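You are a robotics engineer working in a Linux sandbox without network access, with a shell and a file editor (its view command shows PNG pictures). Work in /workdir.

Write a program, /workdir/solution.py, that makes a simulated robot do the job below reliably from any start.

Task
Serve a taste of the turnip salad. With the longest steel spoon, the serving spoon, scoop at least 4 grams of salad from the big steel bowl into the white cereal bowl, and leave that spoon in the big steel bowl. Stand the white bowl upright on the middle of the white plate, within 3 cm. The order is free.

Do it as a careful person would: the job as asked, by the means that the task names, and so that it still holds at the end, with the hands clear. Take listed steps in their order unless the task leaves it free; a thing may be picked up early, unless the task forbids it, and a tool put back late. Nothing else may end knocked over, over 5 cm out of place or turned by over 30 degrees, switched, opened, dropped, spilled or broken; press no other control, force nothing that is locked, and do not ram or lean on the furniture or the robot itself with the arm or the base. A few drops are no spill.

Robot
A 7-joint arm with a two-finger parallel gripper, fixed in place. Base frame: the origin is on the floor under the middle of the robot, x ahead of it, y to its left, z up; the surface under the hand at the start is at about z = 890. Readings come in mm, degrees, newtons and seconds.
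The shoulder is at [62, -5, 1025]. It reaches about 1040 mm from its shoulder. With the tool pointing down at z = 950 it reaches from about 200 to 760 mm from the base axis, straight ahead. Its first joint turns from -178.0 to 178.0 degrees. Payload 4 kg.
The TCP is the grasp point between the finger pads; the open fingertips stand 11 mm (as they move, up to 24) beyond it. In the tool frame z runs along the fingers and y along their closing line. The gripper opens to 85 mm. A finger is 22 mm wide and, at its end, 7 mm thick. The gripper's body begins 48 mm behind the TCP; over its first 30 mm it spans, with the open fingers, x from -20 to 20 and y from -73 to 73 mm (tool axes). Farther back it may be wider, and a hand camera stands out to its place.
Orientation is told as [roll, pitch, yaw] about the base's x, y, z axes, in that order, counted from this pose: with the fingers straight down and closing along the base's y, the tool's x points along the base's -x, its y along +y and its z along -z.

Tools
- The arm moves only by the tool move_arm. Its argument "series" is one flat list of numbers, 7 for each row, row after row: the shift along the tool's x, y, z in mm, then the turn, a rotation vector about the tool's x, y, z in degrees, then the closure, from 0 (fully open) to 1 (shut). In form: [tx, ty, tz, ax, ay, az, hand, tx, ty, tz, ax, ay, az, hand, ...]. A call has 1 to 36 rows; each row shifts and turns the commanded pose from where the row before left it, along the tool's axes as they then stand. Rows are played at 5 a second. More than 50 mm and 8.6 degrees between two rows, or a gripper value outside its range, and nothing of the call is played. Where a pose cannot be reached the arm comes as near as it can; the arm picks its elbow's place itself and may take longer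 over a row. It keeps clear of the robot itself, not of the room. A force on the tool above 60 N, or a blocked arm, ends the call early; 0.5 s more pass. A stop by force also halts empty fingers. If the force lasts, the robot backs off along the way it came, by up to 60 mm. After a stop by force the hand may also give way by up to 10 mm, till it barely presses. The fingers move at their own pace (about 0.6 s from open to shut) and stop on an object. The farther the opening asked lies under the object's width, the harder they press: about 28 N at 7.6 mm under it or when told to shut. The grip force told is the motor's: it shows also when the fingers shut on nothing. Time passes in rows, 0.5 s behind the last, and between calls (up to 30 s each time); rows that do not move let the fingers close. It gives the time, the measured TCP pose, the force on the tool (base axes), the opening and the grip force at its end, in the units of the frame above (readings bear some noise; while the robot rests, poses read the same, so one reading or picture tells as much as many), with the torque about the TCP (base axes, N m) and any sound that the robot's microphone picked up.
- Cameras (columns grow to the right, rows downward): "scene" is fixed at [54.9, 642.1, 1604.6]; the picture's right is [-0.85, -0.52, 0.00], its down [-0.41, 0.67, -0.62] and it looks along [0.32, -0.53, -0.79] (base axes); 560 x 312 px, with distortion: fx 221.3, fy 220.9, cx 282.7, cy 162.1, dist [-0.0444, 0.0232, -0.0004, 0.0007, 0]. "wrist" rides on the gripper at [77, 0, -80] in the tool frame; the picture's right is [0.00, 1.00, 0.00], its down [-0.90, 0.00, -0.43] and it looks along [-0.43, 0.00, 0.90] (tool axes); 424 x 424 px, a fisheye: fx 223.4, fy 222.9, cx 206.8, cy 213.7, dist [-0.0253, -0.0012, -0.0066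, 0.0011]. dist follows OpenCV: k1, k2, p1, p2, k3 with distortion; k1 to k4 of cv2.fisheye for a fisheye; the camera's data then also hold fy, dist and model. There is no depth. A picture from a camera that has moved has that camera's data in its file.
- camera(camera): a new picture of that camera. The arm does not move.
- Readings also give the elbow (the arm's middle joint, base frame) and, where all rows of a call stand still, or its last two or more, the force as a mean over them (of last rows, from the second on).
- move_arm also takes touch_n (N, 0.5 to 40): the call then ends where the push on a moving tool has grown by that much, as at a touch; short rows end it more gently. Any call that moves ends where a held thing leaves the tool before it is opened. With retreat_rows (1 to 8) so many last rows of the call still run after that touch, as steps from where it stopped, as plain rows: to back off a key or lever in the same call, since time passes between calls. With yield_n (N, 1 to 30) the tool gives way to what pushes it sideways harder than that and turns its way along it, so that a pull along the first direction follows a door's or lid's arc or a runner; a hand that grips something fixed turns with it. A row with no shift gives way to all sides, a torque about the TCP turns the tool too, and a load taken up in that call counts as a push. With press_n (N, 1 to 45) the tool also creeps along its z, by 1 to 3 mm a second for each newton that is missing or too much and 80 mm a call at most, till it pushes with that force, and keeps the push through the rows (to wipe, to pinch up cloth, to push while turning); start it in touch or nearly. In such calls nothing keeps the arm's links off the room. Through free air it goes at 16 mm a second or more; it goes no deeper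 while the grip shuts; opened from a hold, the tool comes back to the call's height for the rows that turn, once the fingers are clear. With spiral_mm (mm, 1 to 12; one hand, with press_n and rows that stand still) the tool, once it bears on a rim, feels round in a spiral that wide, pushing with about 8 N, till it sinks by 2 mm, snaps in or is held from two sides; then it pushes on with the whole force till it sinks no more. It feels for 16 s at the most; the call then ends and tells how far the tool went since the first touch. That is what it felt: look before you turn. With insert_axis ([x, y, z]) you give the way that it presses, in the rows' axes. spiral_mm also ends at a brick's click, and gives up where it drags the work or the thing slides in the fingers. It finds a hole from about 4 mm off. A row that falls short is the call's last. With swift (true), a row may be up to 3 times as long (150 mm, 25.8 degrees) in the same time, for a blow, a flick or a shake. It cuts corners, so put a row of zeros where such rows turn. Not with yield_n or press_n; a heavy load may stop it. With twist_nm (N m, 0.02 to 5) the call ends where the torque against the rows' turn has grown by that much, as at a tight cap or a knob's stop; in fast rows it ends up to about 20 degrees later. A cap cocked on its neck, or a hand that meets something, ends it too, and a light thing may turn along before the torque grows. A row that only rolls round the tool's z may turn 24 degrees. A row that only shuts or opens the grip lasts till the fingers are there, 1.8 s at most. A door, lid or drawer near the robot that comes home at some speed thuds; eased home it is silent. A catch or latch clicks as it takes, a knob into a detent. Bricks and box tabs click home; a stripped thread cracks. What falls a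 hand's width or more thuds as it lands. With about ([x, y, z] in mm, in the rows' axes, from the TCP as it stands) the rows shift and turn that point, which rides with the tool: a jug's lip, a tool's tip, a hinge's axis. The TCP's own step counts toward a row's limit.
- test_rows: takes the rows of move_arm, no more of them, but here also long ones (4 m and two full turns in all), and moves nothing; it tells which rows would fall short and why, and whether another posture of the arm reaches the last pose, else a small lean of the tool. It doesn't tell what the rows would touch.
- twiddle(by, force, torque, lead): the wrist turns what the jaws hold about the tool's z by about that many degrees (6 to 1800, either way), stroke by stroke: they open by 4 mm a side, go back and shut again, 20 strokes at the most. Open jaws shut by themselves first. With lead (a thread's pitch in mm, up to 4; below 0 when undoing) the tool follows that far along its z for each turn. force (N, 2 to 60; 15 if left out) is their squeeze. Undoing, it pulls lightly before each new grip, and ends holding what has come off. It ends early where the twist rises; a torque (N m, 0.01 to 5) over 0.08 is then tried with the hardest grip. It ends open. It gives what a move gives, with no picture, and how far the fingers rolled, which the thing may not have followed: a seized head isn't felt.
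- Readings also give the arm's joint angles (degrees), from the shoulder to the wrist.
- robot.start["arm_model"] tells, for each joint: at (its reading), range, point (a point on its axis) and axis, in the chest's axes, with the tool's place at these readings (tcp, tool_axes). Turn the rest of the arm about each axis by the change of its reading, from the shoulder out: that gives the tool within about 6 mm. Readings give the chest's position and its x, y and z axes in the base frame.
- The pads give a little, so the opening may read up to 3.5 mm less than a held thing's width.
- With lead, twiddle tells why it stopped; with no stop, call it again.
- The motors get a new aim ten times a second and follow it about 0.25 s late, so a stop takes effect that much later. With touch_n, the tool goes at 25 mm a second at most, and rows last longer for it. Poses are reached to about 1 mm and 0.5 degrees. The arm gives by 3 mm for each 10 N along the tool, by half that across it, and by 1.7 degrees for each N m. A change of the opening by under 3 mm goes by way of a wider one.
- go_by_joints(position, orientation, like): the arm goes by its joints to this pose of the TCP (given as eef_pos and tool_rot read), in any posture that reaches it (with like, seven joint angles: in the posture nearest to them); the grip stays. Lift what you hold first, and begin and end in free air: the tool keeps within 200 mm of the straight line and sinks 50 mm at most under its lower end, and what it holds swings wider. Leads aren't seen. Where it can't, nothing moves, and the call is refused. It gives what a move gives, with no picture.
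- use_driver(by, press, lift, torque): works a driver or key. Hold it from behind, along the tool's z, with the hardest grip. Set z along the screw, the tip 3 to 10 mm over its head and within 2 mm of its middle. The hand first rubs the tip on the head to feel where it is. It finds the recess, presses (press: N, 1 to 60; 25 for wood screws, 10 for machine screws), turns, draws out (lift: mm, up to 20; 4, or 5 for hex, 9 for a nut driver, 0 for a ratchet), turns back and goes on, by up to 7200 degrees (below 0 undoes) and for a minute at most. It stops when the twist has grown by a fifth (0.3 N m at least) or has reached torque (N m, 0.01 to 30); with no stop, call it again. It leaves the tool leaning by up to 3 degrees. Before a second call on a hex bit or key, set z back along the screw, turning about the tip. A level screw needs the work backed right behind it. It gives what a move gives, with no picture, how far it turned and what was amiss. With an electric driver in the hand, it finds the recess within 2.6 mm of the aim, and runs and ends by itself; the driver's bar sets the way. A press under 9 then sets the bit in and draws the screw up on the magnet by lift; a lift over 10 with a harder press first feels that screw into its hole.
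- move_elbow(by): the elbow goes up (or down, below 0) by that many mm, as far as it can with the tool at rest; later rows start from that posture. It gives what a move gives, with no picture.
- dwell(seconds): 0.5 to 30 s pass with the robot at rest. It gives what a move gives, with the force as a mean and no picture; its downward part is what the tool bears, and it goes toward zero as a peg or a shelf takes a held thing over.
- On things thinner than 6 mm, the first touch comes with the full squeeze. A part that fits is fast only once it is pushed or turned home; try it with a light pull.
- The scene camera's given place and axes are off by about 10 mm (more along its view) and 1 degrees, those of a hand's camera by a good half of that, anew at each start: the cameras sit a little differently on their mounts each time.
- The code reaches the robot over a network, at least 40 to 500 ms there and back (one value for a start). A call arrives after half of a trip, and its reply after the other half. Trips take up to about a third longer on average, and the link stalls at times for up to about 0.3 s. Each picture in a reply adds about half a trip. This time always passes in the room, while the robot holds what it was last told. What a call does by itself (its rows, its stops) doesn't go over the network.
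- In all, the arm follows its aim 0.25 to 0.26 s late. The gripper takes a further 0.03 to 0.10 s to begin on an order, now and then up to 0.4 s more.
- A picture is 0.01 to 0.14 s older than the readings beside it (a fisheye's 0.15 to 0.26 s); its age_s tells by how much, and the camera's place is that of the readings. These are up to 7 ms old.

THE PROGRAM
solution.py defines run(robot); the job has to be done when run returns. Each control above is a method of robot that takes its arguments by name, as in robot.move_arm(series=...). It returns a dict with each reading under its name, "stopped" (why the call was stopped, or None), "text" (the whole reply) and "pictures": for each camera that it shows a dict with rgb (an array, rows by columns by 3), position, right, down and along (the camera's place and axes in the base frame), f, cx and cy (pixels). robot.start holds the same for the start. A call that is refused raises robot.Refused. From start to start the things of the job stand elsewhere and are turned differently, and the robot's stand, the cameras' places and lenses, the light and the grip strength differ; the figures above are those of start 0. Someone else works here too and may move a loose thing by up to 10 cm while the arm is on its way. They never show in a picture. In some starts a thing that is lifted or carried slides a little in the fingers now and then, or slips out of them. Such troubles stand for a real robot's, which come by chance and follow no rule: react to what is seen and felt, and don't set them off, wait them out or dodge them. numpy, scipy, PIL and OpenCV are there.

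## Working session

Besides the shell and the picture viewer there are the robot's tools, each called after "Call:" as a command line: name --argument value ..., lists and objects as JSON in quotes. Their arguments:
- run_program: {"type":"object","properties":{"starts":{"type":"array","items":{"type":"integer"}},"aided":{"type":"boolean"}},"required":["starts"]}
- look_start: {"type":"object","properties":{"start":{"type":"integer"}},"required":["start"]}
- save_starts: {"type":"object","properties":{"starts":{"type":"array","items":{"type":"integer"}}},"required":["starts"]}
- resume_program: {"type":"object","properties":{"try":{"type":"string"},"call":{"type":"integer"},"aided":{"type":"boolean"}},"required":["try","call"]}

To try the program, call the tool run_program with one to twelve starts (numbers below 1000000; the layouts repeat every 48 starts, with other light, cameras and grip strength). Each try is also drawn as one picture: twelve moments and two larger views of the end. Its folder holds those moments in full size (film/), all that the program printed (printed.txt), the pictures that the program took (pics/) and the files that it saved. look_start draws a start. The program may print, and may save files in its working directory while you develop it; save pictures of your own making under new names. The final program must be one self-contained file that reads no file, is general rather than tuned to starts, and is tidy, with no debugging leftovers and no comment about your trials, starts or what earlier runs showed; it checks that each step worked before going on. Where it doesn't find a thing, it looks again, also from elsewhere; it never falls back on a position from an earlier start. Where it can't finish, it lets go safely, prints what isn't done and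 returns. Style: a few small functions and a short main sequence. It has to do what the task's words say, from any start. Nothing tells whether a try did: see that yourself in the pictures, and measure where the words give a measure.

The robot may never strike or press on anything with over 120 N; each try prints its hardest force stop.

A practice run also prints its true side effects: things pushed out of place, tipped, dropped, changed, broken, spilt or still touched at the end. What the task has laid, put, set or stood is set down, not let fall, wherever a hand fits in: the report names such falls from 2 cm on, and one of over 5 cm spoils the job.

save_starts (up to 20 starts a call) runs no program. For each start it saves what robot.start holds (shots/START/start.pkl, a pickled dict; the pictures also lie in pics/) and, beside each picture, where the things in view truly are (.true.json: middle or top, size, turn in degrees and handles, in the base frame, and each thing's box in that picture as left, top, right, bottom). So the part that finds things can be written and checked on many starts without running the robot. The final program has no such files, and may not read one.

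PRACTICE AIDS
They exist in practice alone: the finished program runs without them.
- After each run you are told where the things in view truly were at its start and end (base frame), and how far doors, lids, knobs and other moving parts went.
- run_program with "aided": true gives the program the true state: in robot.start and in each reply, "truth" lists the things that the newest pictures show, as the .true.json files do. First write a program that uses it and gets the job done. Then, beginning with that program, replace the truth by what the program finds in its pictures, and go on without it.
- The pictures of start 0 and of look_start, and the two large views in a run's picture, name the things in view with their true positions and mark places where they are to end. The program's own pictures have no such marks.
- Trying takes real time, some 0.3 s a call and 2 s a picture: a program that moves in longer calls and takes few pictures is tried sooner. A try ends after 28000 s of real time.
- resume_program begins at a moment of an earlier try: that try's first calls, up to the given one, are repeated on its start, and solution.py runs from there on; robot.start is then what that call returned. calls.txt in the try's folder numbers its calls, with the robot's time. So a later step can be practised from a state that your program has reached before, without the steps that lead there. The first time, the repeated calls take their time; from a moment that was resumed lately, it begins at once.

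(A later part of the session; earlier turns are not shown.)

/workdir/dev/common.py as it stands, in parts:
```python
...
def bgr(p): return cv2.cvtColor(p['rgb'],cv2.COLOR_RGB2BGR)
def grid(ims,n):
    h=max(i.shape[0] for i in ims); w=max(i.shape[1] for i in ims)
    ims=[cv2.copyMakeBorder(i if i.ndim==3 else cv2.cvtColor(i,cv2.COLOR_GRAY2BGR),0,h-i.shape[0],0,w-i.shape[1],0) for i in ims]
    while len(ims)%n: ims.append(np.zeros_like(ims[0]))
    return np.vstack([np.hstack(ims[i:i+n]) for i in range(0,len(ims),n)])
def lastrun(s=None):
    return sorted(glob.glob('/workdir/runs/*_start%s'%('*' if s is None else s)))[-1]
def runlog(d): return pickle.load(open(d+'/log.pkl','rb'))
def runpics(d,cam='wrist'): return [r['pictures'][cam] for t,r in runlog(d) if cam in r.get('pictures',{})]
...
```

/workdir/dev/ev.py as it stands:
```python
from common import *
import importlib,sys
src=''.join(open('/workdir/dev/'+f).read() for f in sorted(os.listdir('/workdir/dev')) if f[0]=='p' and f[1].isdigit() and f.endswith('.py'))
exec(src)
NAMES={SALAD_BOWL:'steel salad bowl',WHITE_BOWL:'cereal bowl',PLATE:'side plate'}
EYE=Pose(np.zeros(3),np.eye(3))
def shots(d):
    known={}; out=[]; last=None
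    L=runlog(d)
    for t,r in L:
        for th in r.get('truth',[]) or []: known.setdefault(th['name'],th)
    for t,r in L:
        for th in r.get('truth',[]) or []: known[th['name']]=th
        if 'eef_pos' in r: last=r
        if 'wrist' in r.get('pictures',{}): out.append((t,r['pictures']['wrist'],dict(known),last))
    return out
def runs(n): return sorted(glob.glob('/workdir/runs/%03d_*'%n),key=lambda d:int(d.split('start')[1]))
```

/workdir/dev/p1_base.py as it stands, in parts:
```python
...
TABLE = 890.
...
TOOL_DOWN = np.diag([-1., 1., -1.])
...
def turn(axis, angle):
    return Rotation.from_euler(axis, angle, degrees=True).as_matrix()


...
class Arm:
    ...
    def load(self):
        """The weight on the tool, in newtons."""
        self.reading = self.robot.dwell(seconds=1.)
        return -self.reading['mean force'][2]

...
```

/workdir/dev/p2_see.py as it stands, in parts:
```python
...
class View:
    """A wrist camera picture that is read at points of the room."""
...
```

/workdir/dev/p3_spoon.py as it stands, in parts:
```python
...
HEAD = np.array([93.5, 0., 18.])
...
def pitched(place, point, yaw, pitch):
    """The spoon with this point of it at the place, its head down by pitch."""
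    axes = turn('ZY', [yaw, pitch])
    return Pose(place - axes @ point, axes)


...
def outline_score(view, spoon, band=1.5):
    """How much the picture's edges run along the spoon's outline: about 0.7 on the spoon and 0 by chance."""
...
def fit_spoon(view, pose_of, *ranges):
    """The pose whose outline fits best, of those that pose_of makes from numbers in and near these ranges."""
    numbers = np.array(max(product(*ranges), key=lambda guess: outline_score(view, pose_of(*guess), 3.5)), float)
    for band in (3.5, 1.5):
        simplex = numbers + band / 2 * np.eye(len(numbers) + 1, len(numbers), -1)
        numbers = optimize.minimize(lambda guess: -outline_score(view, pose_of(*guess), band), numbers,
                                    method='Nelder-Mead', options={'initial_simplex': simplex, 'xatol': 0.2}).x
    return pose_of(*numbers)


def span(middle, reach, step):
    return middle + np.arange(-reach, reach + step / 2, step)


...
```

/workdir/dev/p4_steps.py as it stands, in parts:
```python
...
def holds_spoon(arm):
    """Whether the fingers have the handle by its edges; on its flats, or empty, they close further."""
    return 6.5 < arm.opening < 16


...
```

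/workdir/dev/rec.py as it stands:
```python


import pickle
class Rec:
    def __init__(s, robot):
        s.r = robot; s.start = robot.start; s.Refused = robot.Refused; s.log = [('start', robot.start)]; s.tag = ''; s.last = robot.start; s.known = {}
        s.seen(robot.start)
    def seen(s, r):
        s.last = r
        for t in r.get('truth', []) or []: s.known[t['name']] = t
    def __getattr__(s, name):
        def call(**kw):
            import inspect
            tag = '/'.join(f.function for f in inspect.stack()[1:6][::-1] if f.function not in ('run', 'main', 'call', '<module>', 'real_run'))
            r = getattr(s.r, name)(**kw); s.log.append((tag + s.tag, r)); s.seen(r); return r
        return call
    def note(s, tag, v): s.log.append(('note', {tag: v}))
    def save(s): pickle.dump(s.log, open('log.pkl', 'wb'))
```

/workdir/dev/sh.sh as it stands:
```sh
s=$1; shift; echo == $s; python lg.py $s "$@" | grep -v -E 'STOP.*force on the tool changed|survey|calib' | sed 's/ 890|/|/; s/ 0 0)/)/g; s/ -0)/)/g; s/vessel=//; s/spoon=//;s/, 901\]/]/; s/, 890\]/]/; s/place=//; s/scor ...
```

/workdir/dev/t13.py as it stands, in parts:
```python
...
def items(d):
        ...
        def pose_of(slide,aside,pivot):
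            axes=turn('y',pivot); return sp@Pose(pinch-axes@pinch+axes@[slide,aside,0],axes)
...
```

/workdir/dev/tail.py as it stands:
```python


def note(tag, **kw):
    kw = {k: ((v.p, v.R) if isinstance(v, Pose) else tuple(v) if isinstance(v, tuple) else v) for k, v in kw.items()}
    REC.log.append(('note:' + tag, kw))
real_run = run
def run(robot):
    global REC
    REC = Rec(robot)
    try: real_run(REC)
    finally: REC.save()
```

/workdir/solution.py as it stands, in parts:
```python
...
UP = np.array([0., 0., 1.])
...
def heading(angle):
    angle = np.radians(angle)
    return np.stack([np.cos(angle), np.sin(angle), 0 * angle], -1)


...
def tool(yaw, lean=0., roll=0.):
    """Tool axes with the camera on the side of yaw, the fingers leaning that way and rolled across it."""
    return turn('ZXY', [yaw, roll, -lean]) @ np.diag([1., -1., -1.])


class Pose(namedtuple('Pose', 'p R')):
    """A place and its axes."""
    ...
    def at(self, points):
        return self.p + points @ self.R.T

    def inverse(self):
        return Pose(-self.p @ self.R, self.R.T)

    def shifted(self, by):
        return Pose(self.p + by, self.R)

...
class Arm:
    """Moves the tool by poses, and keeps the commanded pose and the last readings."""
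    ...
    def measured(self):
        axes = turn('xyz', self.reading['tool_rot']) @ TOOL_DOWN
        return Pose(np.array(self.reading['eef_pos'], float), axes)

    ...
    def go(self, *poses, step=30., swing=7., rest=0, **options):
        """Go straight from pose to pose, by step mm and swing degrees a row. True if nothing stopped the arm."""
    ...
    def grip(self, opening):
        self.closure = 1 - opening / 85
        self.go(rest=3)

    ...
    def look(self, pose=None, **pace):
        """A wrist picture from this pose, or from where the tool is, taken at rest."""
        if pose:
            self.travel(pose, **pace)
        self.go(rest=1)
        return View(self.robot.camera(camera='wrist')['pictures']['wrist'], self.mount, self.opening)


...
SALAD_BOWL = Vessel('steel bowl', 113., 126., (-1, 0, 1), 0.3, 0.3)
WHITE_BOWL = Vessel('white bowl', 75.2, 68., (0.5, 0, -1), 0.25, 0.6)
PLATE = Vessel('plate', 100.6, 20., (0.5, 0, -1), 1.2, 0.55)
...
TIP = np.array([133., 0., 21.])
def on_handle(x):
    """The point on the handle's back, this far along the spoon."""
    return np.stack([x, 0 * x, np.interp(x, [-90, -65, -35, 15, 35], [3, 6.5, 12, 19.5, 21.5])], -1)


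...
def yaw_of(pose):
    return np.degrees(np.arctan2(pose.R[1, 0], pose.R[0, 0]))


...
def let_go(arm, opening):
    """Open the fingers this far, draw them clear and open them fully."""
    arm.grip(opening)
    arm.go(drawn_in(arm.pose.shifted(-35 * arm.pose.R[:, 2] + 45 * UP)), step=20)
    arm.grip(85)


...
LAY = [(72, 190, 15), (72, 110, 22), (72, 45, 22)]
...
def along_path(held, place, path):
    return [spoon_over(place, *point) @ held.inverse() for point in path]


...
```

View /workdir/dev/out/a.png

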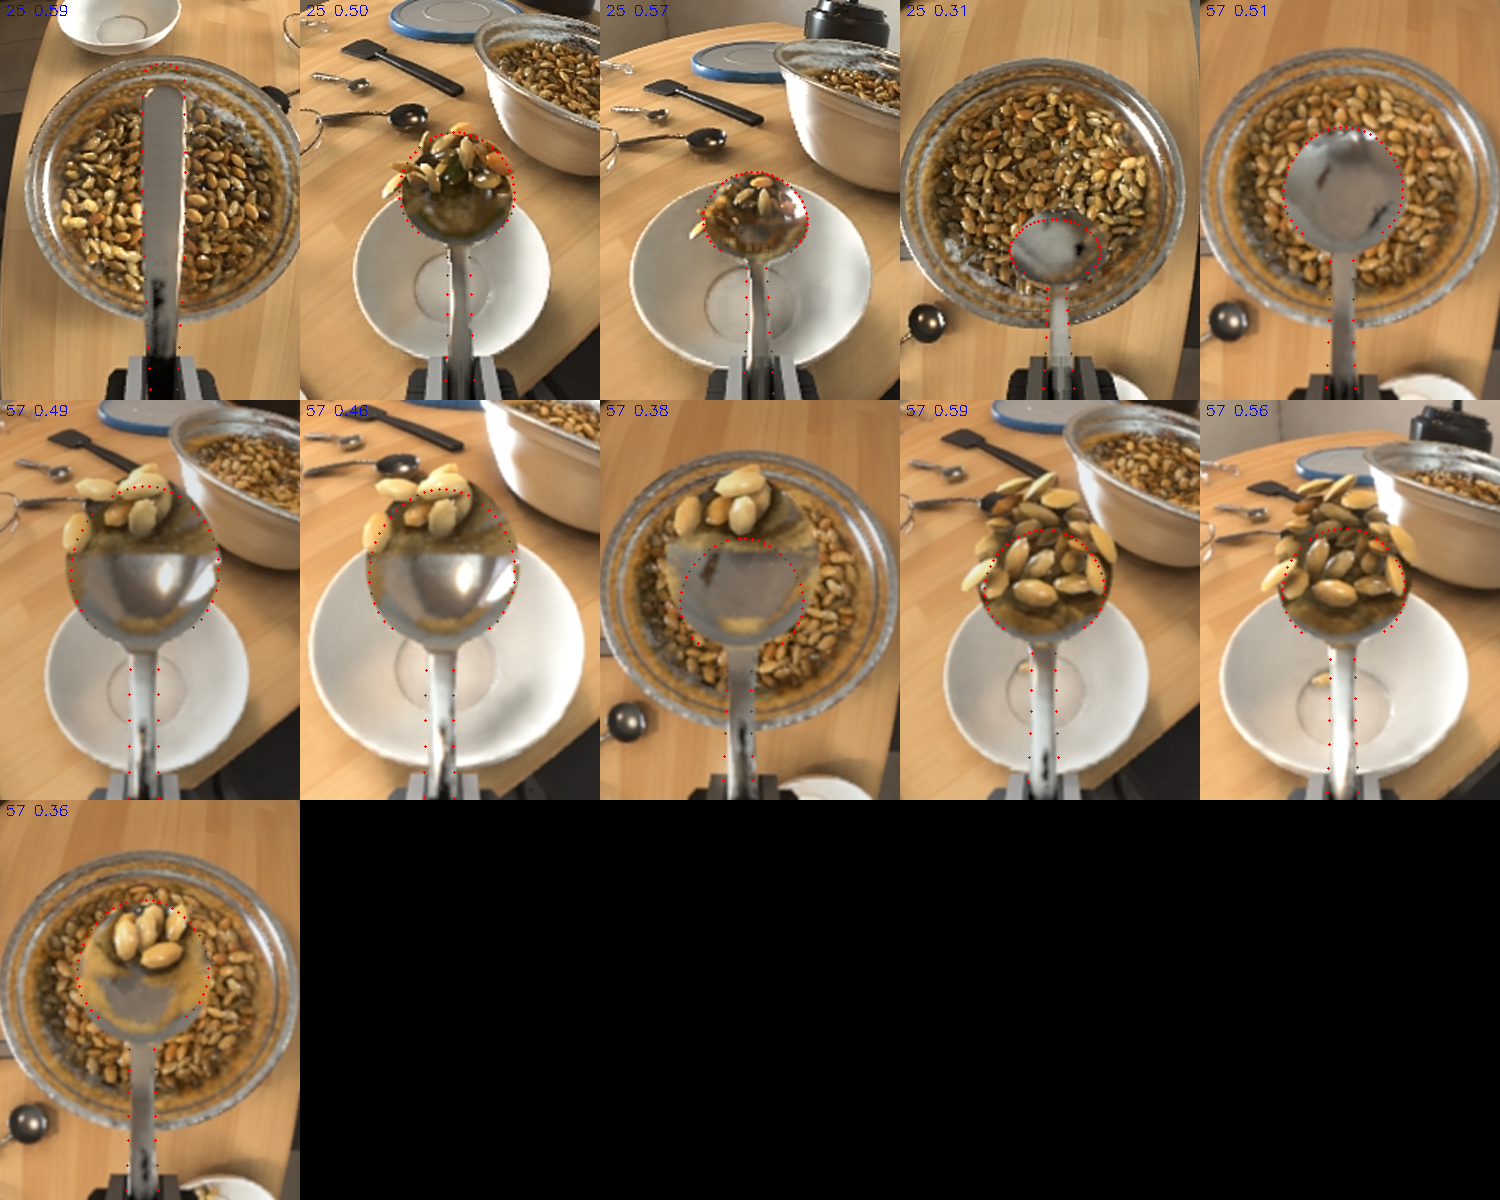

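```bash
cd /workdir/dev; head -5 ../runs/013_start25/calls.txt; cat > callno.py <<'E'
from ev import *
import sys
def callno(d,tag,k=0):
    n=0; out=[]
    for t,r in runlog(d)[1:]:
        if t.startswith('note'):
            if t=='note:'+tag: out.append(n)
        else: n+=1
    return out
if __name__=='__main__':
    for d in runs(int(sys.argv[1])): print(d[-12:],callno(d,sys.argv[2]))
E
python callno.py 13 laid; python callno.py 13 resting; sed -n '52,62p' ../runs/013_start57/calls.txt | cut -c1-150
```

```text
1 6.4 s go_by_joints
2 7.3 s move_arm
3 8.3 s move_arm
4 8.6 s camera
5 12.3 s move_arm
s/013_start1 [71, 98, 127]
s/013_start2 [81, 108]
/013_start11 [153, 180]
/013_start25 [85, 112]
/013_start37 [85, 112]
/013_start57 [55, 81, 110]
s/013_start1 [78, 107, 136]
s/013_start2 [88, 117]
/013_start11 [160, 189]
/013_start25 [92, 121]
/013_start37 [92, 121]
/013_start57 [61, 90, 119]
52 93.8 s camera
53 95.4 s move_arm
54 98.5 s move_arm
55 103.0 s move_arm
56 104.5 s move_arm
57 105.9 s move_arm
58 107.5 s move_arm
59 109.2 s move_arm
60 110.0 s move_arm
61 110.1 s camera
62 111.8 s move_arm
```

```bash
cd /workdir/dev; cat > exp_head.py <<'E'
def true_spoon():
    s = REC.known['serving spoon']; c, h = np.array(s['centre']), np.array(s['handles'][0])
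    x = (c - h) / np.linalg.norm(c - h); y = np.cross(UP, x); y /= np.linalg.norm(y); z = np.cross(x, y)
    return Pose(c - 11 * z, np.column_stack([x, y, z]))
def resume(robot):
    arm = Arm(robot)
    st = min(STATES.values(), key=lambda s: np.linalg.norm(np.array(s['eef']) - arm.pose.p))
    arm.mount = Pose(np.array(st['mount'][0]), np.array(st['mount'][1]))
    places = {v: np.array(st['places'][v.name]) for v in (SALAD_BOWL, WHITE_BOWL, PLATE)}
    return arm, places
def angle_in_hand(arm):
    h = arm.measured.inverse() @ true_spoon()
    return np.degrees(np.arctan2(h.R[2, 0], h.R[0, 0]))
def tipinfo(place):
    s = true_spoon(); t = s.at(TIP) - place
    return '(%.0f,%.0f,%.0f)' % (t @ heading(yaw_of(s)), t[2], np.degrees(np.arcsin(-s.R[2, 0])))
E
cat > mkexp.py <<'E'
from ev import *
import sys
run,tag,exp=int(sys.argv[1]),sys.argv[2],sys.argv[3]
S={}
for d in runs(run):
    st={'places':{}}
    for t,r in runlog(d):
        if t=='note:calib': st['mount']=[x.tolist() for x in r['mount']]
        if t=='note:survey': st['places'].update({k:v.tolist() for k,v in r['places'].items()})
        if t=='note:locate': st['places'][r['vessel']]=r['place'].tolist()
        if not t.startswith('note') and 'eef_pos' in r: st['eef']=list(map(float,r['eef_pos']))
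        if t=='note:'+tag: break
    S[d.split('start')[1]]=st
open('../solution.py','w').write(src+'\nSTATES=%r\n'%S+open('exp_head.py').read()+open(exp).read()+open('rec.py').read()+open('tail.py').read())
E
cat > x1.py <<'E'
VARIANTS = [
 (-10, 30, [(-45, 100, 50), (-10, 55, 46), (20, 36, 41), (48, 32, 36), (60, 60, 26), (65, 95, 14), (58, 135, 0), (45, 205, -8)]),
 (15, 30, [(-45, 100, 50), (-10, 55, 46), (20, 36, 41), (48, 32, 36), (60, 60, 26), (65, 95, 14), (58, 135, 0), (45, 205, -8)]),
]
def run(robot):
    arm, places = resume(robot)
    B = places[SALAD_BOWL]
    for pinch, lean, path in VARIANTS:
        arm.look()
        spoon = true_spoon()
        axes = tool(0, lean)
        deep = spoon @ Pose(on_handle(float(pinch)) - 3 * axes[:, 2], axes)
        arm.go(deep.shifted(-50 * deep.R[:, 2])); arm.grip(40); arm.go(deep, step=5, touch_n=4); arm.grip(0)
        arm.look()
        held = arm.measured.inverse() @ true_spoon()
        out = 'G%.0f op%.1f a%.0f' % (arm.reading['gripper_force'], arm.opening, angle_in_hand(arm))
        for i, pose in enumerate(along_path(held, B, path)):
            arm.go(pose, step=15 if i == 0 else 8, swing=5 if i == 0 else 3)
            arm.look()
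            out += ' %.0f%s' % (angle_in_hand(arm), tipinfo(B))
        print(out)
        held = arm.measured.inverse() @ true_spoon()
        arm.go(*along_path(held, B, [(55, 130, 20), (45, 100, 80)]), step=12, swing=5, rest=4)
        arm.look()
        held = arm.measured.inverse() @ true_spoon()
        above, low, under = along_path(held, B, LAY)
        arm.go(above, step=20, swing=5); arm.go(low, step=5, touch_n=3); arm.go(under, step=2.5, touch_n=2.5)
        let_go(arm, 36)
E
cp ../solution.py sol_013.py; python mkexp.py 13 resting x1.py
```

```text
(no output)
```

Call:
resume_program --try "013_start11" --call 160 --aided true

```text
start 11: the program ran to its end; ended at 407 s after 82 calls; force stops 0; side effects: none; picture: runs/014_start11/film.png
truly, at the start (base frame, mm): serving spoon middle [723.0, 519.0, 901.0], turned -79.0 degrees; steel salad bowl middle [418.0, 28.0, 953.0], turned 90.0 degrees; cereal bowl middle [320.0, 270.0, 924.0], turned 53.0 degrees; side plate middle [309.0, 553.0, 900.0], turned 2.0 degrees
truly, at the end (base frame, mm): serving spoon middle [628.0, 537.0, 901.0], turned -126.0 degrees; steel salad bowl middle [281.0, -108.0, 953.0], turned 20.0 degrees; cereal bowl middle [320.0, 270.0, 924.0], turned 53.0 degrees; side plate middle [309.0, 553.0, 900.0], turned 2.0 degrees; processor spindle middle [772.0, -374.0, 1089.0], turned to 0.0 degrees (shut 0.0, open 360.0); food processor base middle [774.0, -374.0, 966.0], turned 90.0 degrees
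truly, parts that move: processor spindle turns from 0 (shut) to 360 (open) degrees: 0 at the start, 0 to 0 on the way, 0 at the end; safety pin slides from 0 (shut) to 5 (open) mm: -0 at the start, -0 to -0 on the way, -0 at the end
G21 op0.0 a16 -57(-400,21,-0) -51(-400,21,-0) -45(-400,21,-0) -40(-400,21,-0) -25(-400,21,-0) -7(-400,21,-0) 17(-400,21,-0) 31(-400,21,-0)
G20 op0.0 a23 -61(-400,21,-0) -58(-400,21,-0) -53(-400,21,-0) -47(-400,21,-0) -34(-400,21,-0) -13(-400,21,-0) 22(-400,21,-0) 44(-400,21,-0)
```

View /workdir/runs/014_start11/film.png

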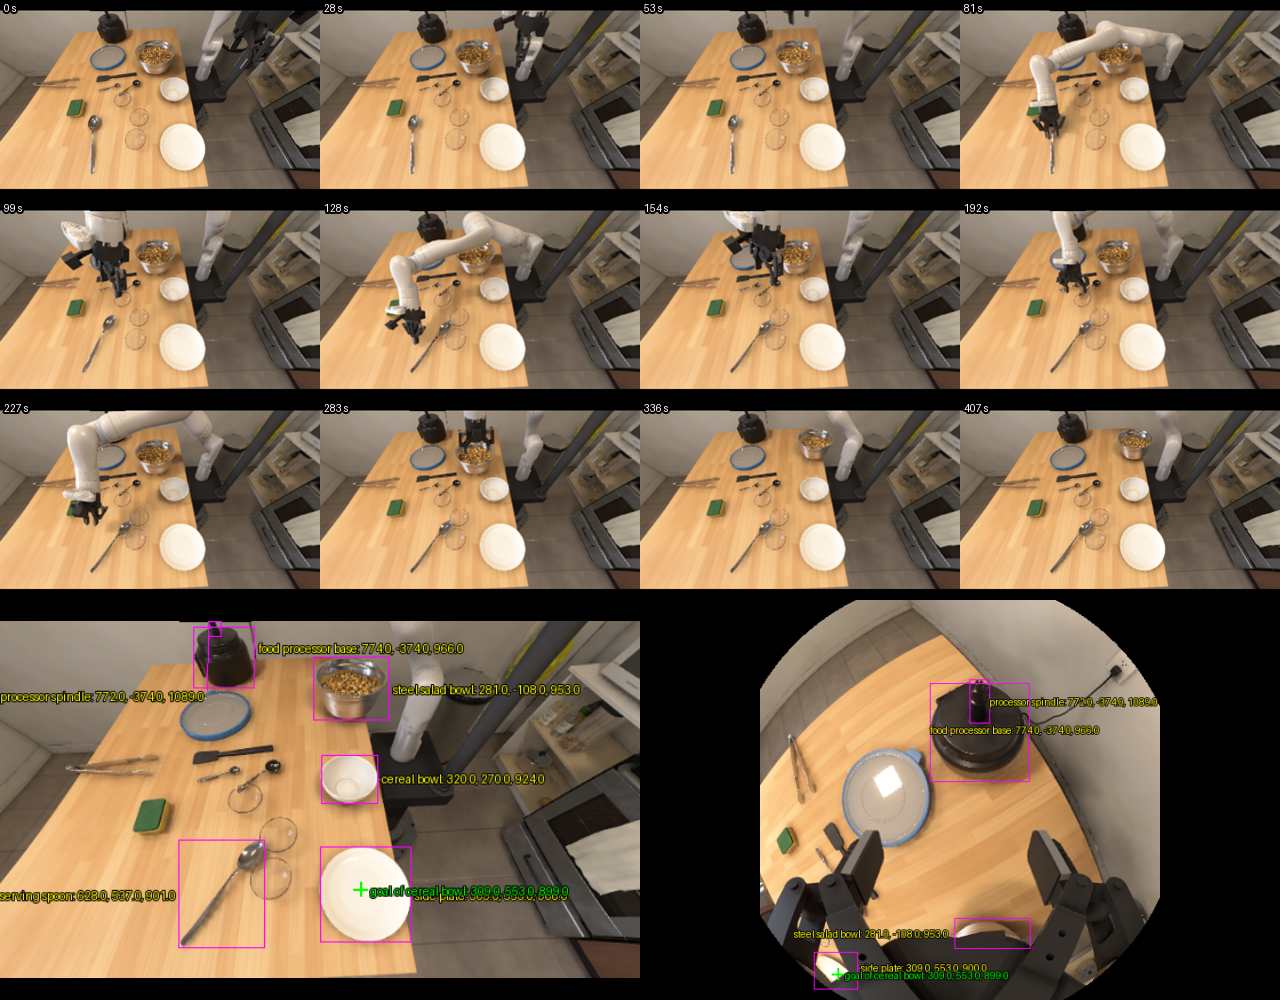

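```bash
cd /workdir/dev; ls ../runs | tail -3; ls ../runs/014_start11; cat ../runs/014_start11/printed.txt | cut -c1-300; head -3 ../runs/014_start11/calls.txt; sed -n '155,170p' ../runs/014_start11/calls.txt; cat > t19.py <<'E'
from ev import *
prev={}
for t,r in runlog('/workdir/runs/014_start11'):
    if t.startswith('note'): continue
    out=''
    for th in r.get('truth',[]) or []:
        if th['name'] in('serving spoon','steel salad bowl'):
            c=np.round(th.get('centre',th.get('middle'))).astype(int).tolist()
            if th['name'] not in prev or np.linalg.norm(np.subtract(c,prev[th['name']]))>3: out+=' %s %s'%(th['name'],c); prev[th['name']]=c
    if out or r.get('stopped') or t=='start': print(r.get('time_s'),t[-30:],np.round(r.get('eef_pos',[0])).tolist(),str(r.get('stopped'))[:60],out)
E
python t19.py; sh sh.sh 11 >/dev/null 2>&1; python lg.py /workdir/runs/013_start11 laid resting locate | cut -c1-140
```

```text
013_start37
013_start57
014_start11
calls.txt
film
film.png
log.pkl
pics
printed.txt
solution.py
G21 op0.0 a16 -57(-400,21,-0) -51(-400,21,-0) -45(-400,21,-0) -40(-400,21,-0) -25(-400,21,-0) -7(-400,21,-0) 17(-400,21,-0) 31(-400,21,-0)
G20 op0.0 a23 -61(-400,21,-0) -58(-400,21,-0) -53(-400,21,-0) -47(-400,21,-0) -34(-400,21,-0) -13(-400,21,-0) 22(-400,21,-0) 44(-400,21,-0)
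1 6.1 s go_by_joints
2 7.1 s move_arm
3 8.0 s move_arm
155 271.1 s move_arm
156 272.8 s move_arm
157 280.8 s move_arm
158 283.1 s move_arm
159 284.1 s move_arm
160 284.4 s camera
161 285.5 s move_arm
162 285.7 s camera
163 289.6 s move_arm
164 291.4 s move_arm
165 292.6 s move_arm
166 294.4 s move_arm
167 295.3 s move_arm
168 295.6 s camera
169 302.5 s move_arm
170 303.4 s move_arm
284.4 start [403.0, 179.0, 1119.0] None  serving spoon [628, 537, 901] steel salad bowl [418, 28, 953]
302.5 _run_code/go [442.0, -65.0, 1017.0] None  steel salad bowl [318, -112, 953]
305.9 _run_code/go [449.0, -98.0, 989.0] None  steel salad bowl [306, -127, 964]
308.8 _run_code/go [450.0, -125.0, 978.0] None  steel salad bowl [302, -128, 968]
311.7 _run_code/go [449.0, -148.0, 980.0] None  steel salad bowl [281, -108, 953]
29s p6 locate vessel=white bowl place=[329, 269, 890] score=0.83 op 85.0  true [320, 270]
56s p10 locate vessel=steel bowl place=[419, 30, 890] score=0.78 op 85.0  true [418, 28]
   82s STOP e/fetch_spoon/slide_spoon/pinch_spoon/go stopped in row 15: the force on the tool changed b [] [727, 485, 918]
   121s STOP ve/fetch_spoon/lift_spoon/pinch_spoon/go stopped in row 14: the force on the tool changed b [] [695, 516, 918]
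   130s STOP serve/fetch_spoon/lift_spoon/put_back/go stopped in row 4: the force on the tool changed by [] [696, 517, 924]
   167s STOP e/fetch_spoon/slide_spoon/pinch_spoon/go stopped in row 14: the force on the tool changed b [] [695, 490, 914]
   230s STOP ve/fetch_spoon/lift_spoon/pinch_spoon/go stopped in row 14: the force on the tool changed b [] [696, 452, 920]
   264s STOP serve/fetch_spoon/lay_in_bowl/go stopped in row 20: the force on the tool changed b [] [412, 80, 1018]
264s p36 laid spoon=(412 89 985|-84 22 0) tip=65.87 op 10.9  true [412, 88, 995] y-85 t25
280s p37 resting spoon=(411 93 986|-85 25 0) score=0.55 op 85.1  true [412, 88, 993] y-85 t26
   338s STOP serve/lay_in_bowl/go stopped in row 17: the force on the tool changed b [] [410, 114, 1021]
338s p40 laid spoon=(413 89 994|-85 22 0) tip=72.56 op 11.0  true [412, 101, 1002] y-84 t20
347s p41 locate vessel=white bowl place=[320, 271, 890] score=0.81 op 85.0  true [320, 270]
352s p42 resting spoon=(414 111 990|-84 28 0) score=0.50 op 85.0  true [413, 108, 996] y-84 t33
361s p43 locate vessel=plate place=[309, 553, 890] score=0.87 op 85.0  true [309, 553]
368s p44 locate vessel=white bowl place=[320, 270, 890] score=0.82 op 85.0  true [320, 270]
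   407s STOP stand_on_plate/go stopped in row 10: the force on the tool changed b [] [271, 495, 963]
```

```bash
cd /workdir/dev; python - <<'E'
s=open('x1.py').read()
s=s.replace("        spoon = true_spoon()\n","        spoon = true_spoon()\n        if np.linalg.norm((spoon.p - B)[:2]) > 110: return print('spoon not in the bowl')\n")
s=s.replace("        arm.look()\n        held = arm.measured.inverse() @ true_spoon()\n        out","        if not holds_spoon(arm): return print('no hold', arm.opening)\n        arm.look()\n        held = arm.measured.inverse() @ true_spoon()\n        out")
open('x1.py','w').write(s)
E
python mkexp.py 13 resting x1.py
```

```text
(no output)
```

Call:
resume_program --try "013_start1" --call 78 --aided true

```text
start 1: the program ran to its end; ended at 281 s after 82 calls; force stops 0; side effects: none; picture: runs/015_start1/film.png
truly, at the start (base frame, mm): serving spoon middle [653.0, 568.0, 901.0], turned -102.0 degrees; steel salad bowl middle [318.0, 10.0, 953.0], turned -154.0 degrees; cereal bowl middle [272.0, 330.0, 924.0], turned -161.0 degrees; side plate middle [263.0, 618.0, 900.0], turned 18.0 degrees; measuring tablespoon middle [532.0, 263.0, 900.0], turned 38.0 degrees; small glass prep bowl middle [549.0, 361.0, 913.0], turned 170.0 degrees; black spatula middle [628.0, 158.0, 896.0], turned 6.0 degrees; measuring teaspoon middle [659.0, 248.0, 897.0], turned 15.0 degrees; small glass prep bowl middle [453.0, 470.0, 913.0], turned 90.0 degrees
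truly, at the end (base frame, mm): serving spoon middle [315.0, 66.0, 994.0], turned -87.0 degrees; steel salad bowl middle [318.0, 10.0, 953.0], turned -154.0 degrees; cereal bowl middle [272.0, 330.0, 924.0], turned -161.0 degrees; side plate middle [263.0, 618.0, 900.0], turned 18.0 degrees; measuring tablespoon middle [532.0, 263.0, 900.0], turned 38.0 degrees; black spatula middle [628.0, 158.0, 896.0], turned 6.0 degrees; small glass prep bowl middle [549.0, 361.0, 913.0], turned 170.0 degrees; measuring teaspoon middle [659.0, 248.0, 897.0], turned 15.0 degrees
truly, parts that move: processor spindle turns from 0 (shut) to 360 (open) degrees: 0 at the start, 0 to 0 on the way, 0 at the end
G35 op11.2 a30 31(-50,99,52) 31(-13,53,47) 32(16,37,44) 32(42,33,38) 43(40,34,40) 55(33,38,40) 66(27,48,36) 66(26,112,29)
G34 op9.2 a31 34(-48,97,52) 33(-13,54,47) 33(17,34,43) 34(44,28,38) 34(57,55,29) 34(63,90,17) 34(57,129,3) 38(46,192,-2)
```

```bash
cd /workdir/dev; cat > t20.py <<'E'
from ev import *
import sys
P=runpics(lastrun(sys.argv[1])); idx=[int(i) for i in sys.argv[2:]]
cv2.imwrite('out/a.png',grid([bgr(P[i])[0:330,60:360] for i in idx],4))
print(len(P))
E
python t20.py 1 6 9 10 11 17 20 21 22
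```

```text
23
```

View /workdir/dev/out/a.png

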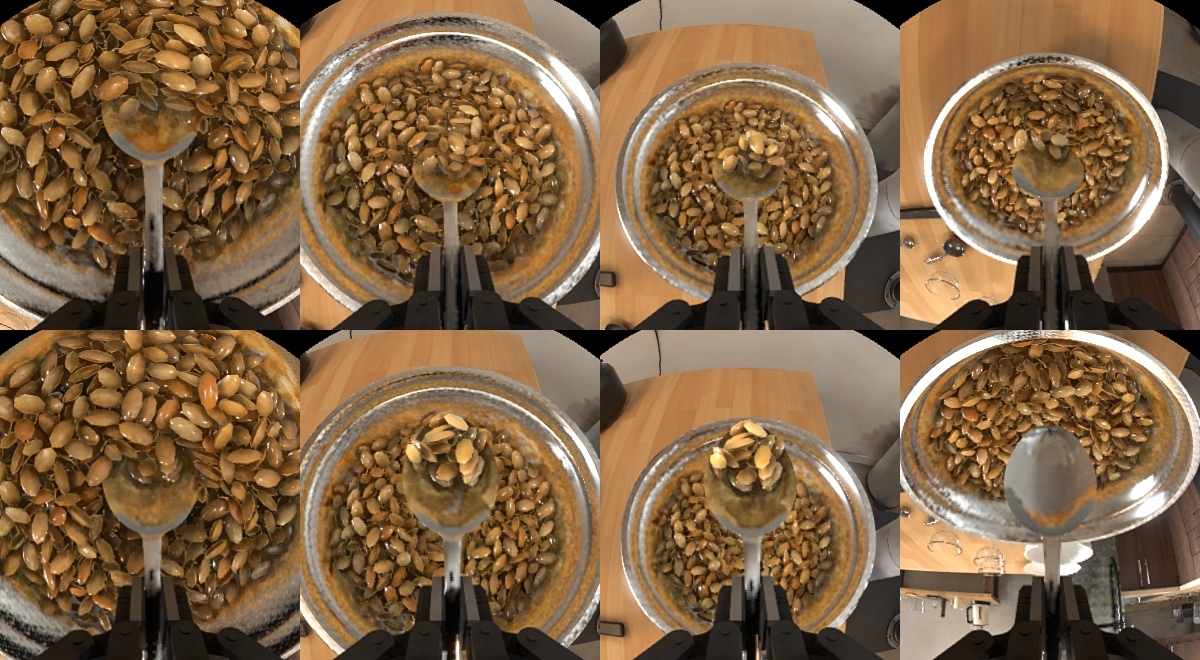

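```bash
cd /workdir/dev; cat > t21.py <<'E'
from ev import *
import sys
for t,r in runlog(lastrun(sys.argv[1])):
    if 'eef_pos' not in r or t.startswith('note'): continue
    s=[x for x in r.get('truth',[]) or [] if x['name']=='serving spoon']
    if not s or r['gripper_force']<10: continue
    s=s[0]; T=Pose(np.array(r['eef_pos']),turn('xyz',r['tool_rot'])@TOOL_DOWN).inverse()
    c=T.at(np.array(s['centre'])); h=T.at(np.array(s['handles'][0])); a=np.arctan2((c-h)[2],(c-h)[0])
    x=np.array([np.cos(a),0,np.sin(a)]); z=np.array([np.sin(a),0,-np.cos(a)])
    print('%.0fs a%.0f tcp in spoon x%.1f z%.1f op%.1f'%(r['time_s'],np.degrees(a),-c@x,11-c@z,r['opening']),end=' | ')
E
python t21.py 1; echo; python - <<'E'
import sys; sys.path.insert(0,'/workdir/dev')
from ev import *
L=runlog(lastrun(1))
for t,r in L:
    for th in r.get('truth',[]) or []:
        if th['name'] in('serving spoon','steel salad bowl'): print(th)
    break
E
```

```text
168s a30 tcp in spoon x-13.2 z16.9 op11.2 | 169s a30 tcp in spoon x-13.2 z16.9 op11.2 | 172s a31 tcp in spoon x-12.9 z17.5 op11.2 | 173s a31 tcp in spoon x-12.4 z17.2 op11.2 | 176s a31 tcp in spoon x-12.6 z17.5 op11.2 | 177s a31 tcp in spoon x-12.7 z17.3 op11.2 | 179s a33 tcp in spoon x-8.3 z12.9 op11.2 | 180s a32 tcp in spoon x-8.5 z12.7 op11.2 | 182s a32 tcp in spoon x-8.6 z12.6 op11.2 | 183s a32 tcp in spoon x-8.4 z12.8 op11.2 | 185s a43 tcp in spoon x-9.2 z14.7 op11.2 | 186s a43 tcp in spoon x-9.1 z14.5 op11.2 | 188s a54 tcp in spoon x-9.1 z17.3 op11.2 | 189s a55 tcp in spoon x-9.1 z17.3 op11.2 | 191s a66 tcp in spoon x-9.9 z19.9 op10.9 | 192s a66 tcp in spoon x-9.8 z20.1 op10.9 | 195s a66 tcp in spoon x-10.5 z19.8 op10.9 | 196s a66 tcp in spoon x-10.3 z19.7 op10.9 | 201s a67 tcp in spoon x-10.7 z20.1 op10.9 | 202s a67 tcp in spoon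 x-10.7 z20.2 op10.9 | 206s a67 tcp in spoon x-10.3 z20.0 op10.9 | 209s a67 tcp in spoon x-9.8 z19.7 op10.9 | 214s a67 tcp in spoon x-10.8 z20.3 op10.9 | 229s a31 tcp in spoon x11.5 z24.0 op9.2 | 230s a31 tcp in spoon x11.5 z24.0 op9.2 | 232s a32 tcp in spoon x11.6 z23.2 op9.2 | 234s a34 tcp in spoon x11.1 z24.2 op9.2 | 236s a34 tcp in spoon x11.3 z24.6 op9.2 | 237s a33 tcp in spoon x12.1 z24.0 op9.2 | 240s a32 tcp in spoon x12.0 z23.7 op9.2 | 241s a33 tcp in spoon x11.5 z23.9 op9.2 | 243s a33 tcp in spoon x11.5 z23.9 op9.2 | 244s a34 tcp in spoon x11.3 z24.2 op9.2 | 246s a34 tcp in spoon x11.3 z23.7 op9.2 | 247s a34 tcp in spoon x11.4 z23.8 op9.2 | 249s a34 tcp in spoon x10.9 z24.3 op9.2 | 250s a34 tcp in spoon x11.1 z24.0 op9.2 | 252s a34 tcp in spoon x11.7 z24.5 op9.2 | 253s a34 tcp in spoon x11.0 z24.4 op9.2 | 256s a38 tcp in spoon x10.9 z24.4 op9.2 | 256s a38 tcp in spoon x11.1 z24.2 op9.2 | 262s a38 tcp in spoon x11.0 z25.0 op9.2 | 263s a38 tcp in spoon x11.0 z25.0 op9.2 | 267s a38 tcp in spoon x10.7 z24.5 op9.2 | 271s a39 tcp in spoon x10.6 z25.1 op9.2 | 275s a40 tcp in spoon x10.4 z25.3 op9.2 | 
{'name': 'serving spoon', 'centre': [314.0, 60.0, 992.0], 'size': [268.0, 57.0, 21.0], 'yaw': -85.0, 'tilt': 25, 'foot_top_z': [923.0, 1060.0], 'handles': [[311.0, 94.0, 1007.0]]}
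{'name': 'steel salad bowl', 'centre': [318.0, 10.0, 953.0], 'size': [244.0, 242.0, 126.0], 'yaw': -154.0, 'tilt': 0, 'foot_top_z': [890.0, 1016.0]}
```

```bash
cd /workdir/dev; cat > t22.py <<'E'
from ev import *
def true_spoon(s):
    c, h = np.array(s['centre']), np.array(s['handles'][0])
    x = (c - h) / np.linalg.norm(c - h); y = np.cross(UP, x); y /= np.linalg.norm(y); z = np.cross(x, y)
    return Pose(c - 11 * z, np.column_stack([x, y, z]))
def toolpose(r): return Pose(np.array(r['eef_pos']),turn('xyz',r['tool_rot'])@TOOL_DOWN)
def cases(n,tag):
  for d in runs(n):
    known={}; pic=None; mount=EYE; held=None; last=None; places={}
    for t,r in runlog(d):
        if t=='note:calib': mount=Pose(*r['mount'])
        if t=='note:locate': places[r['vessel']]=r['place']
        if not t.startswith('note'):
            for th in r.get('truth',[]) or []: known[th['name']]=th
            if 'wrist' in r.get('pictures',{}): pic=r['pictures']['wrist']
            if 'eef_pos' in r: last=r
        if t in('note:gripped','note:regripped'): held=toolpose(last).inverse()@true_spoon(known['serving spoon'])
        if t=='note:laid': laid=Pose(*r['spoon'])
        if t=='note:'+tag: yield d.split('start')[1],View(pic,mount,last['opening']),toolpose(last),held,true_spoon(known['serving spoon']),r,places,laid if tag=='resting' else None
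def fit2(view,pose_of,prior,*ranges):
    f=lambda g,b: prior(*g)-outline_score(view,pose_of(*g),b)
    numbers=np.array(min(product(*ranges),key=lambda g:f(g,3.5)),float)
    for band in (3.5,1.5):
        simplex = numbers + band / 2 * np.eye(len(numbers) + 1, len(numbers), -1)
        numbers=optimize.minimize(f,numbers,args=(band,),method='Nelder-Mead',options={'initial_simplex':simplex,'xatol':0.2}).x
    return pose_of(*numbers),numbers
if __name__=='__main__':
  E=[]
  for s,view,T,held,tr,r,_,_ in cases(13,'regauge'):
    def slipped(slide,aside,tip): return T@Pose(np.array([-5.,aside,0]),turn('y',tip))@Pose(np.array([5.,0,0])+slide*held.R[:,0],np.eye(3))@held
    err=lambda p: np.linalg.norm(p.at(TIP)-tr.at(TIP))
    row=[err(T@held),err(Pose(*r['spoon']))]
    for w in (0,0.1,0.3,3):
        p,n=fit2(view,slipped,lambda sl,a,t:w*(sl/10)**2,span(0,10,5),[0],span(0,44,2)); row.append(err(p))
    E.append(row); print(s,np.round(row).astype(int),'%.2f'%outline_score(view,p),end=' | ')
  print('\n',np.mean(E,0).round(1),np.max(E,0).round(1))
E
python t22.py
```

```text
1 [18 11  8  8  3  1] 0.73 | 1 [61 22  3 23 22 19] 0.45 | 1 [61  3  3  9  7  6] 0.49 | 1 [78 18  7  7  7  5] 0.29 | 1 [61  4  4  3  3  3] 0.58 | 1 [76  5  6  4  2  4] 0.32 | 1 [76  5  5  5  5  4] 0.23 | 2 [53 19 24 19 18 16] 0.71 | 2 [50  9 23 18 16 17] 0.32 | 2 [54 10 18 14 12 12] 0.34 | 2 [ 60  19 155  14  13  14] 0.17 | 11 [13  4 15 12 12 10] 0.50 | 11 [62  3  2  2  2  2] 0.54 | 11 [62 20 21 17 14 13] 0.44 | 11 [89 19  5  5  6  5] 0.42 | 25 [64  8 31 20 20 18] 0.62 | 25 [55 10  3  3  3  2] 0.46 | 25 [99 20 19 19 19 10] 0.29 | 25 [107  16  13  13  13  14] 0.25 | 37 [24  9 18 43 43 48] 0.38 | 37 [37  4  3  3  3  3] 0.59 | 37 [39  7  5  5  3  3] 0.60 | 37 [40  8 17  4  4  5] 0.38 | 57 [4 6 3 3 3 1] 0.52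 | 57 [8 7 8 9 8 8] 0.49 | 57 [ 7 10  9  9  9  8] 0.47 | 57 [ 5 51 56 11 11  9] 0.28 | 57 [20 28 29 26  2  2] 0.54 | 57 [21 22 25 22 12 11] 0.46 | 57 [18  7 12  2  2  2] 0.41 | 
 [47.4 12.9 18.4 11.7  9.9  9.2] [106.6  51.1 155.5  43.   43.3  47.5]
```

```bash
cd /workdir/dev; cat > t23.py <<'E'
from t22 import *
def resting2(bowl,x,y,yaw,height):
    head = np.array([x, y, TABLE + height])
    ahead, aside, _ = (head - bowl) @ turn('z', yaw)
    to_rim = ahead + np.sqrt(max(116 ** 2 - aside ** 2, 0))
    return pitched(head, HEAD, yaw, np.degrees(np.arctan2(SALAD_BOWL.height - height, to_rim)) + 4.3)
P=on_handle(15.)
for s,view,T,held,tr,r,places,laid in cases(13,'resting'):
    B=places['steel bowl']; x,y,_=laid.at(HEAD)
    e=lambda p: np.round((p.at(P)-tr.at(P))@tr.R).astype(int).tolist()
    p=fit_spoon(view,partial(resting2,B),span(x,20,5),span(y,20,5),span(yaw_of(laid),9,1.5),[60,70])
    print(s,'headz %.0f'%(tr.at(HEAD)[2]-TABLE),'laid',e(laid),'old',e(Pose(*r['spoon'])),'%.2f'%r['score'],'new',e(p),'%.0f %.2f'%(p.at(HEAD)[2]-TABLE,outline_score(view,p)))
rows=[]
for s in range(48):
    d,t=load(s); th={x['name']:x for c in t.values() for x in c}
    rows.append([f(np.array(th[n].get('centre',th[n].get('middle')))) if n in th else np.nan for n in ('steel salad bowl','cereal bowl','side plate') for f in (bearing,radius)])
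rows=np.array(rows); np.save('layouts.npy',rows); print(np.nanmin(rows,0).round(),np.nanmax(rows,0).round())
print([(i,*np.round(r[2:4]).tolist()) for i,r in enumerate(rows) if r[2]>45]); print([(i,*np.round(r[:2]).tolist()) for i,r in enumerate(rows) if r[0]>15 or r[1]<265 or r[1]>490])
E
python t23.py
```

```text
1 headz 71 laid [-8, -1, 1] old [-3, 0, 1] 0.66 new [-1, -1, -1] 69 0.67
1 headz 61 laid [-3, -2, 18] old [-10, 0, 4] 0.55 new [-2, 0, 0] 63 0.63
1 headz 59 laid [-4, 0, 16] old [-2, 2, 8] 0.46 new [-1, 2, 6] 70 0.44
2 headz 54 laid [-10, 0, 8] old [-5, 3, 10] 0.48 new [-3, 0, 4] 63 0.60
2 headz 69 laid [-9, 0, 10] old [-7, -2, 1] 0.45 new [-2, -2, -6] 59 0.57
11 headz 68 laid [0, 0, 5] old [-1, 0, 3] 0.55 new [-1, 0, 2] 72 0.55
11 headz 63 laid [14, -2, 21] old [-1, 1, 6] 0.50 new [10, -2, 2] 60 0.42
25 headz 70 laid [-10, 2, 7] old [-7, -9, 1] 0.43 new [-4, 8, -6] 60 0.45
25 headz 63 laid [15, 0, 29] old [6, -1, 9] 0.42 new [6, -1, 8] 72 0.44
37 headz 62 laid [-3, 1, 5] old [-5, 0, 6] 0.51 new [-5, 0, 5] 72 0.54
37 headz 64 laid [-5, 0, 12] old [-1, 0, 5] 0.52 new [-2, 0, -4] 58 0.52
57 headz 79 laid [4, 1, 1] old [4, 0, -1] 0.56 new [-2, 0, -5] 69 0.42
57 headz 66 laid [-6, -1, 22] old [-2, -1, 4] 0.51 new [0, 0, -1] 63 0.61
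57 headz 60 laid [0, 1, 14] old [-6, 1, 6] 0.54 new [-3, 1, 3] 68 0.62
[-95. 240. -57. 275. -27. 260.] [ 15. 532.  61. 413.  85. 710.]
[(1, 58.0, 395.0), (2, 57.0, 328.0), (3, 53.0, 366.0), (4, 46.0, 364.0), (6, 61.0, 382.0), (7, 53.0, 357.0), (8, 47.0, 377.0), (9, 54.0, 344.0), (10, 48.0, 370.0), (11, 47.0, 377.0), (13, 59.0, 407.0), (14, 51.0, 371.0), (15, 53.0, 342.0), (16, 55.0, 328.0), (17, 53.0, 373.0), (18, 45.0, 356.0), (19, 55.0, 383.0), (20, 60.0, 370.0), (21, 56.0, 379.0), (23, 55.0, 357.0), (24, 53.0, 360.0), (25, 51.0, 361.0), (26, 51.0, 286.0), (27, 47.0, 377.0), (30, 46.0, 321.0), (32, 58.0, 384.0), (33, 50.0, 312.0), (35, 52.0, 342.0), (36, 57.0, 313.0), (37, 46.0, 346.0), (38, 54.0, 361.0), (39, 51.0, 323.0), (41, 61.0, 379.0), (44, 56.0, 336.0), (45, 50.0, 357.0), (46, 52.0, 321.0)]
[(1, 3.0, 256.0), (6, -0.0, 240.0), (13, 15.0, 317.0), (17, 6.0, 251.0), (20, 15.0, 317.0), (21, 15.0, 317.0), (22, 0.0, 532.0), (26, -7.0, 242.0), (32, -2.0, 255.0), (41, 3.0, 248.0)]
```

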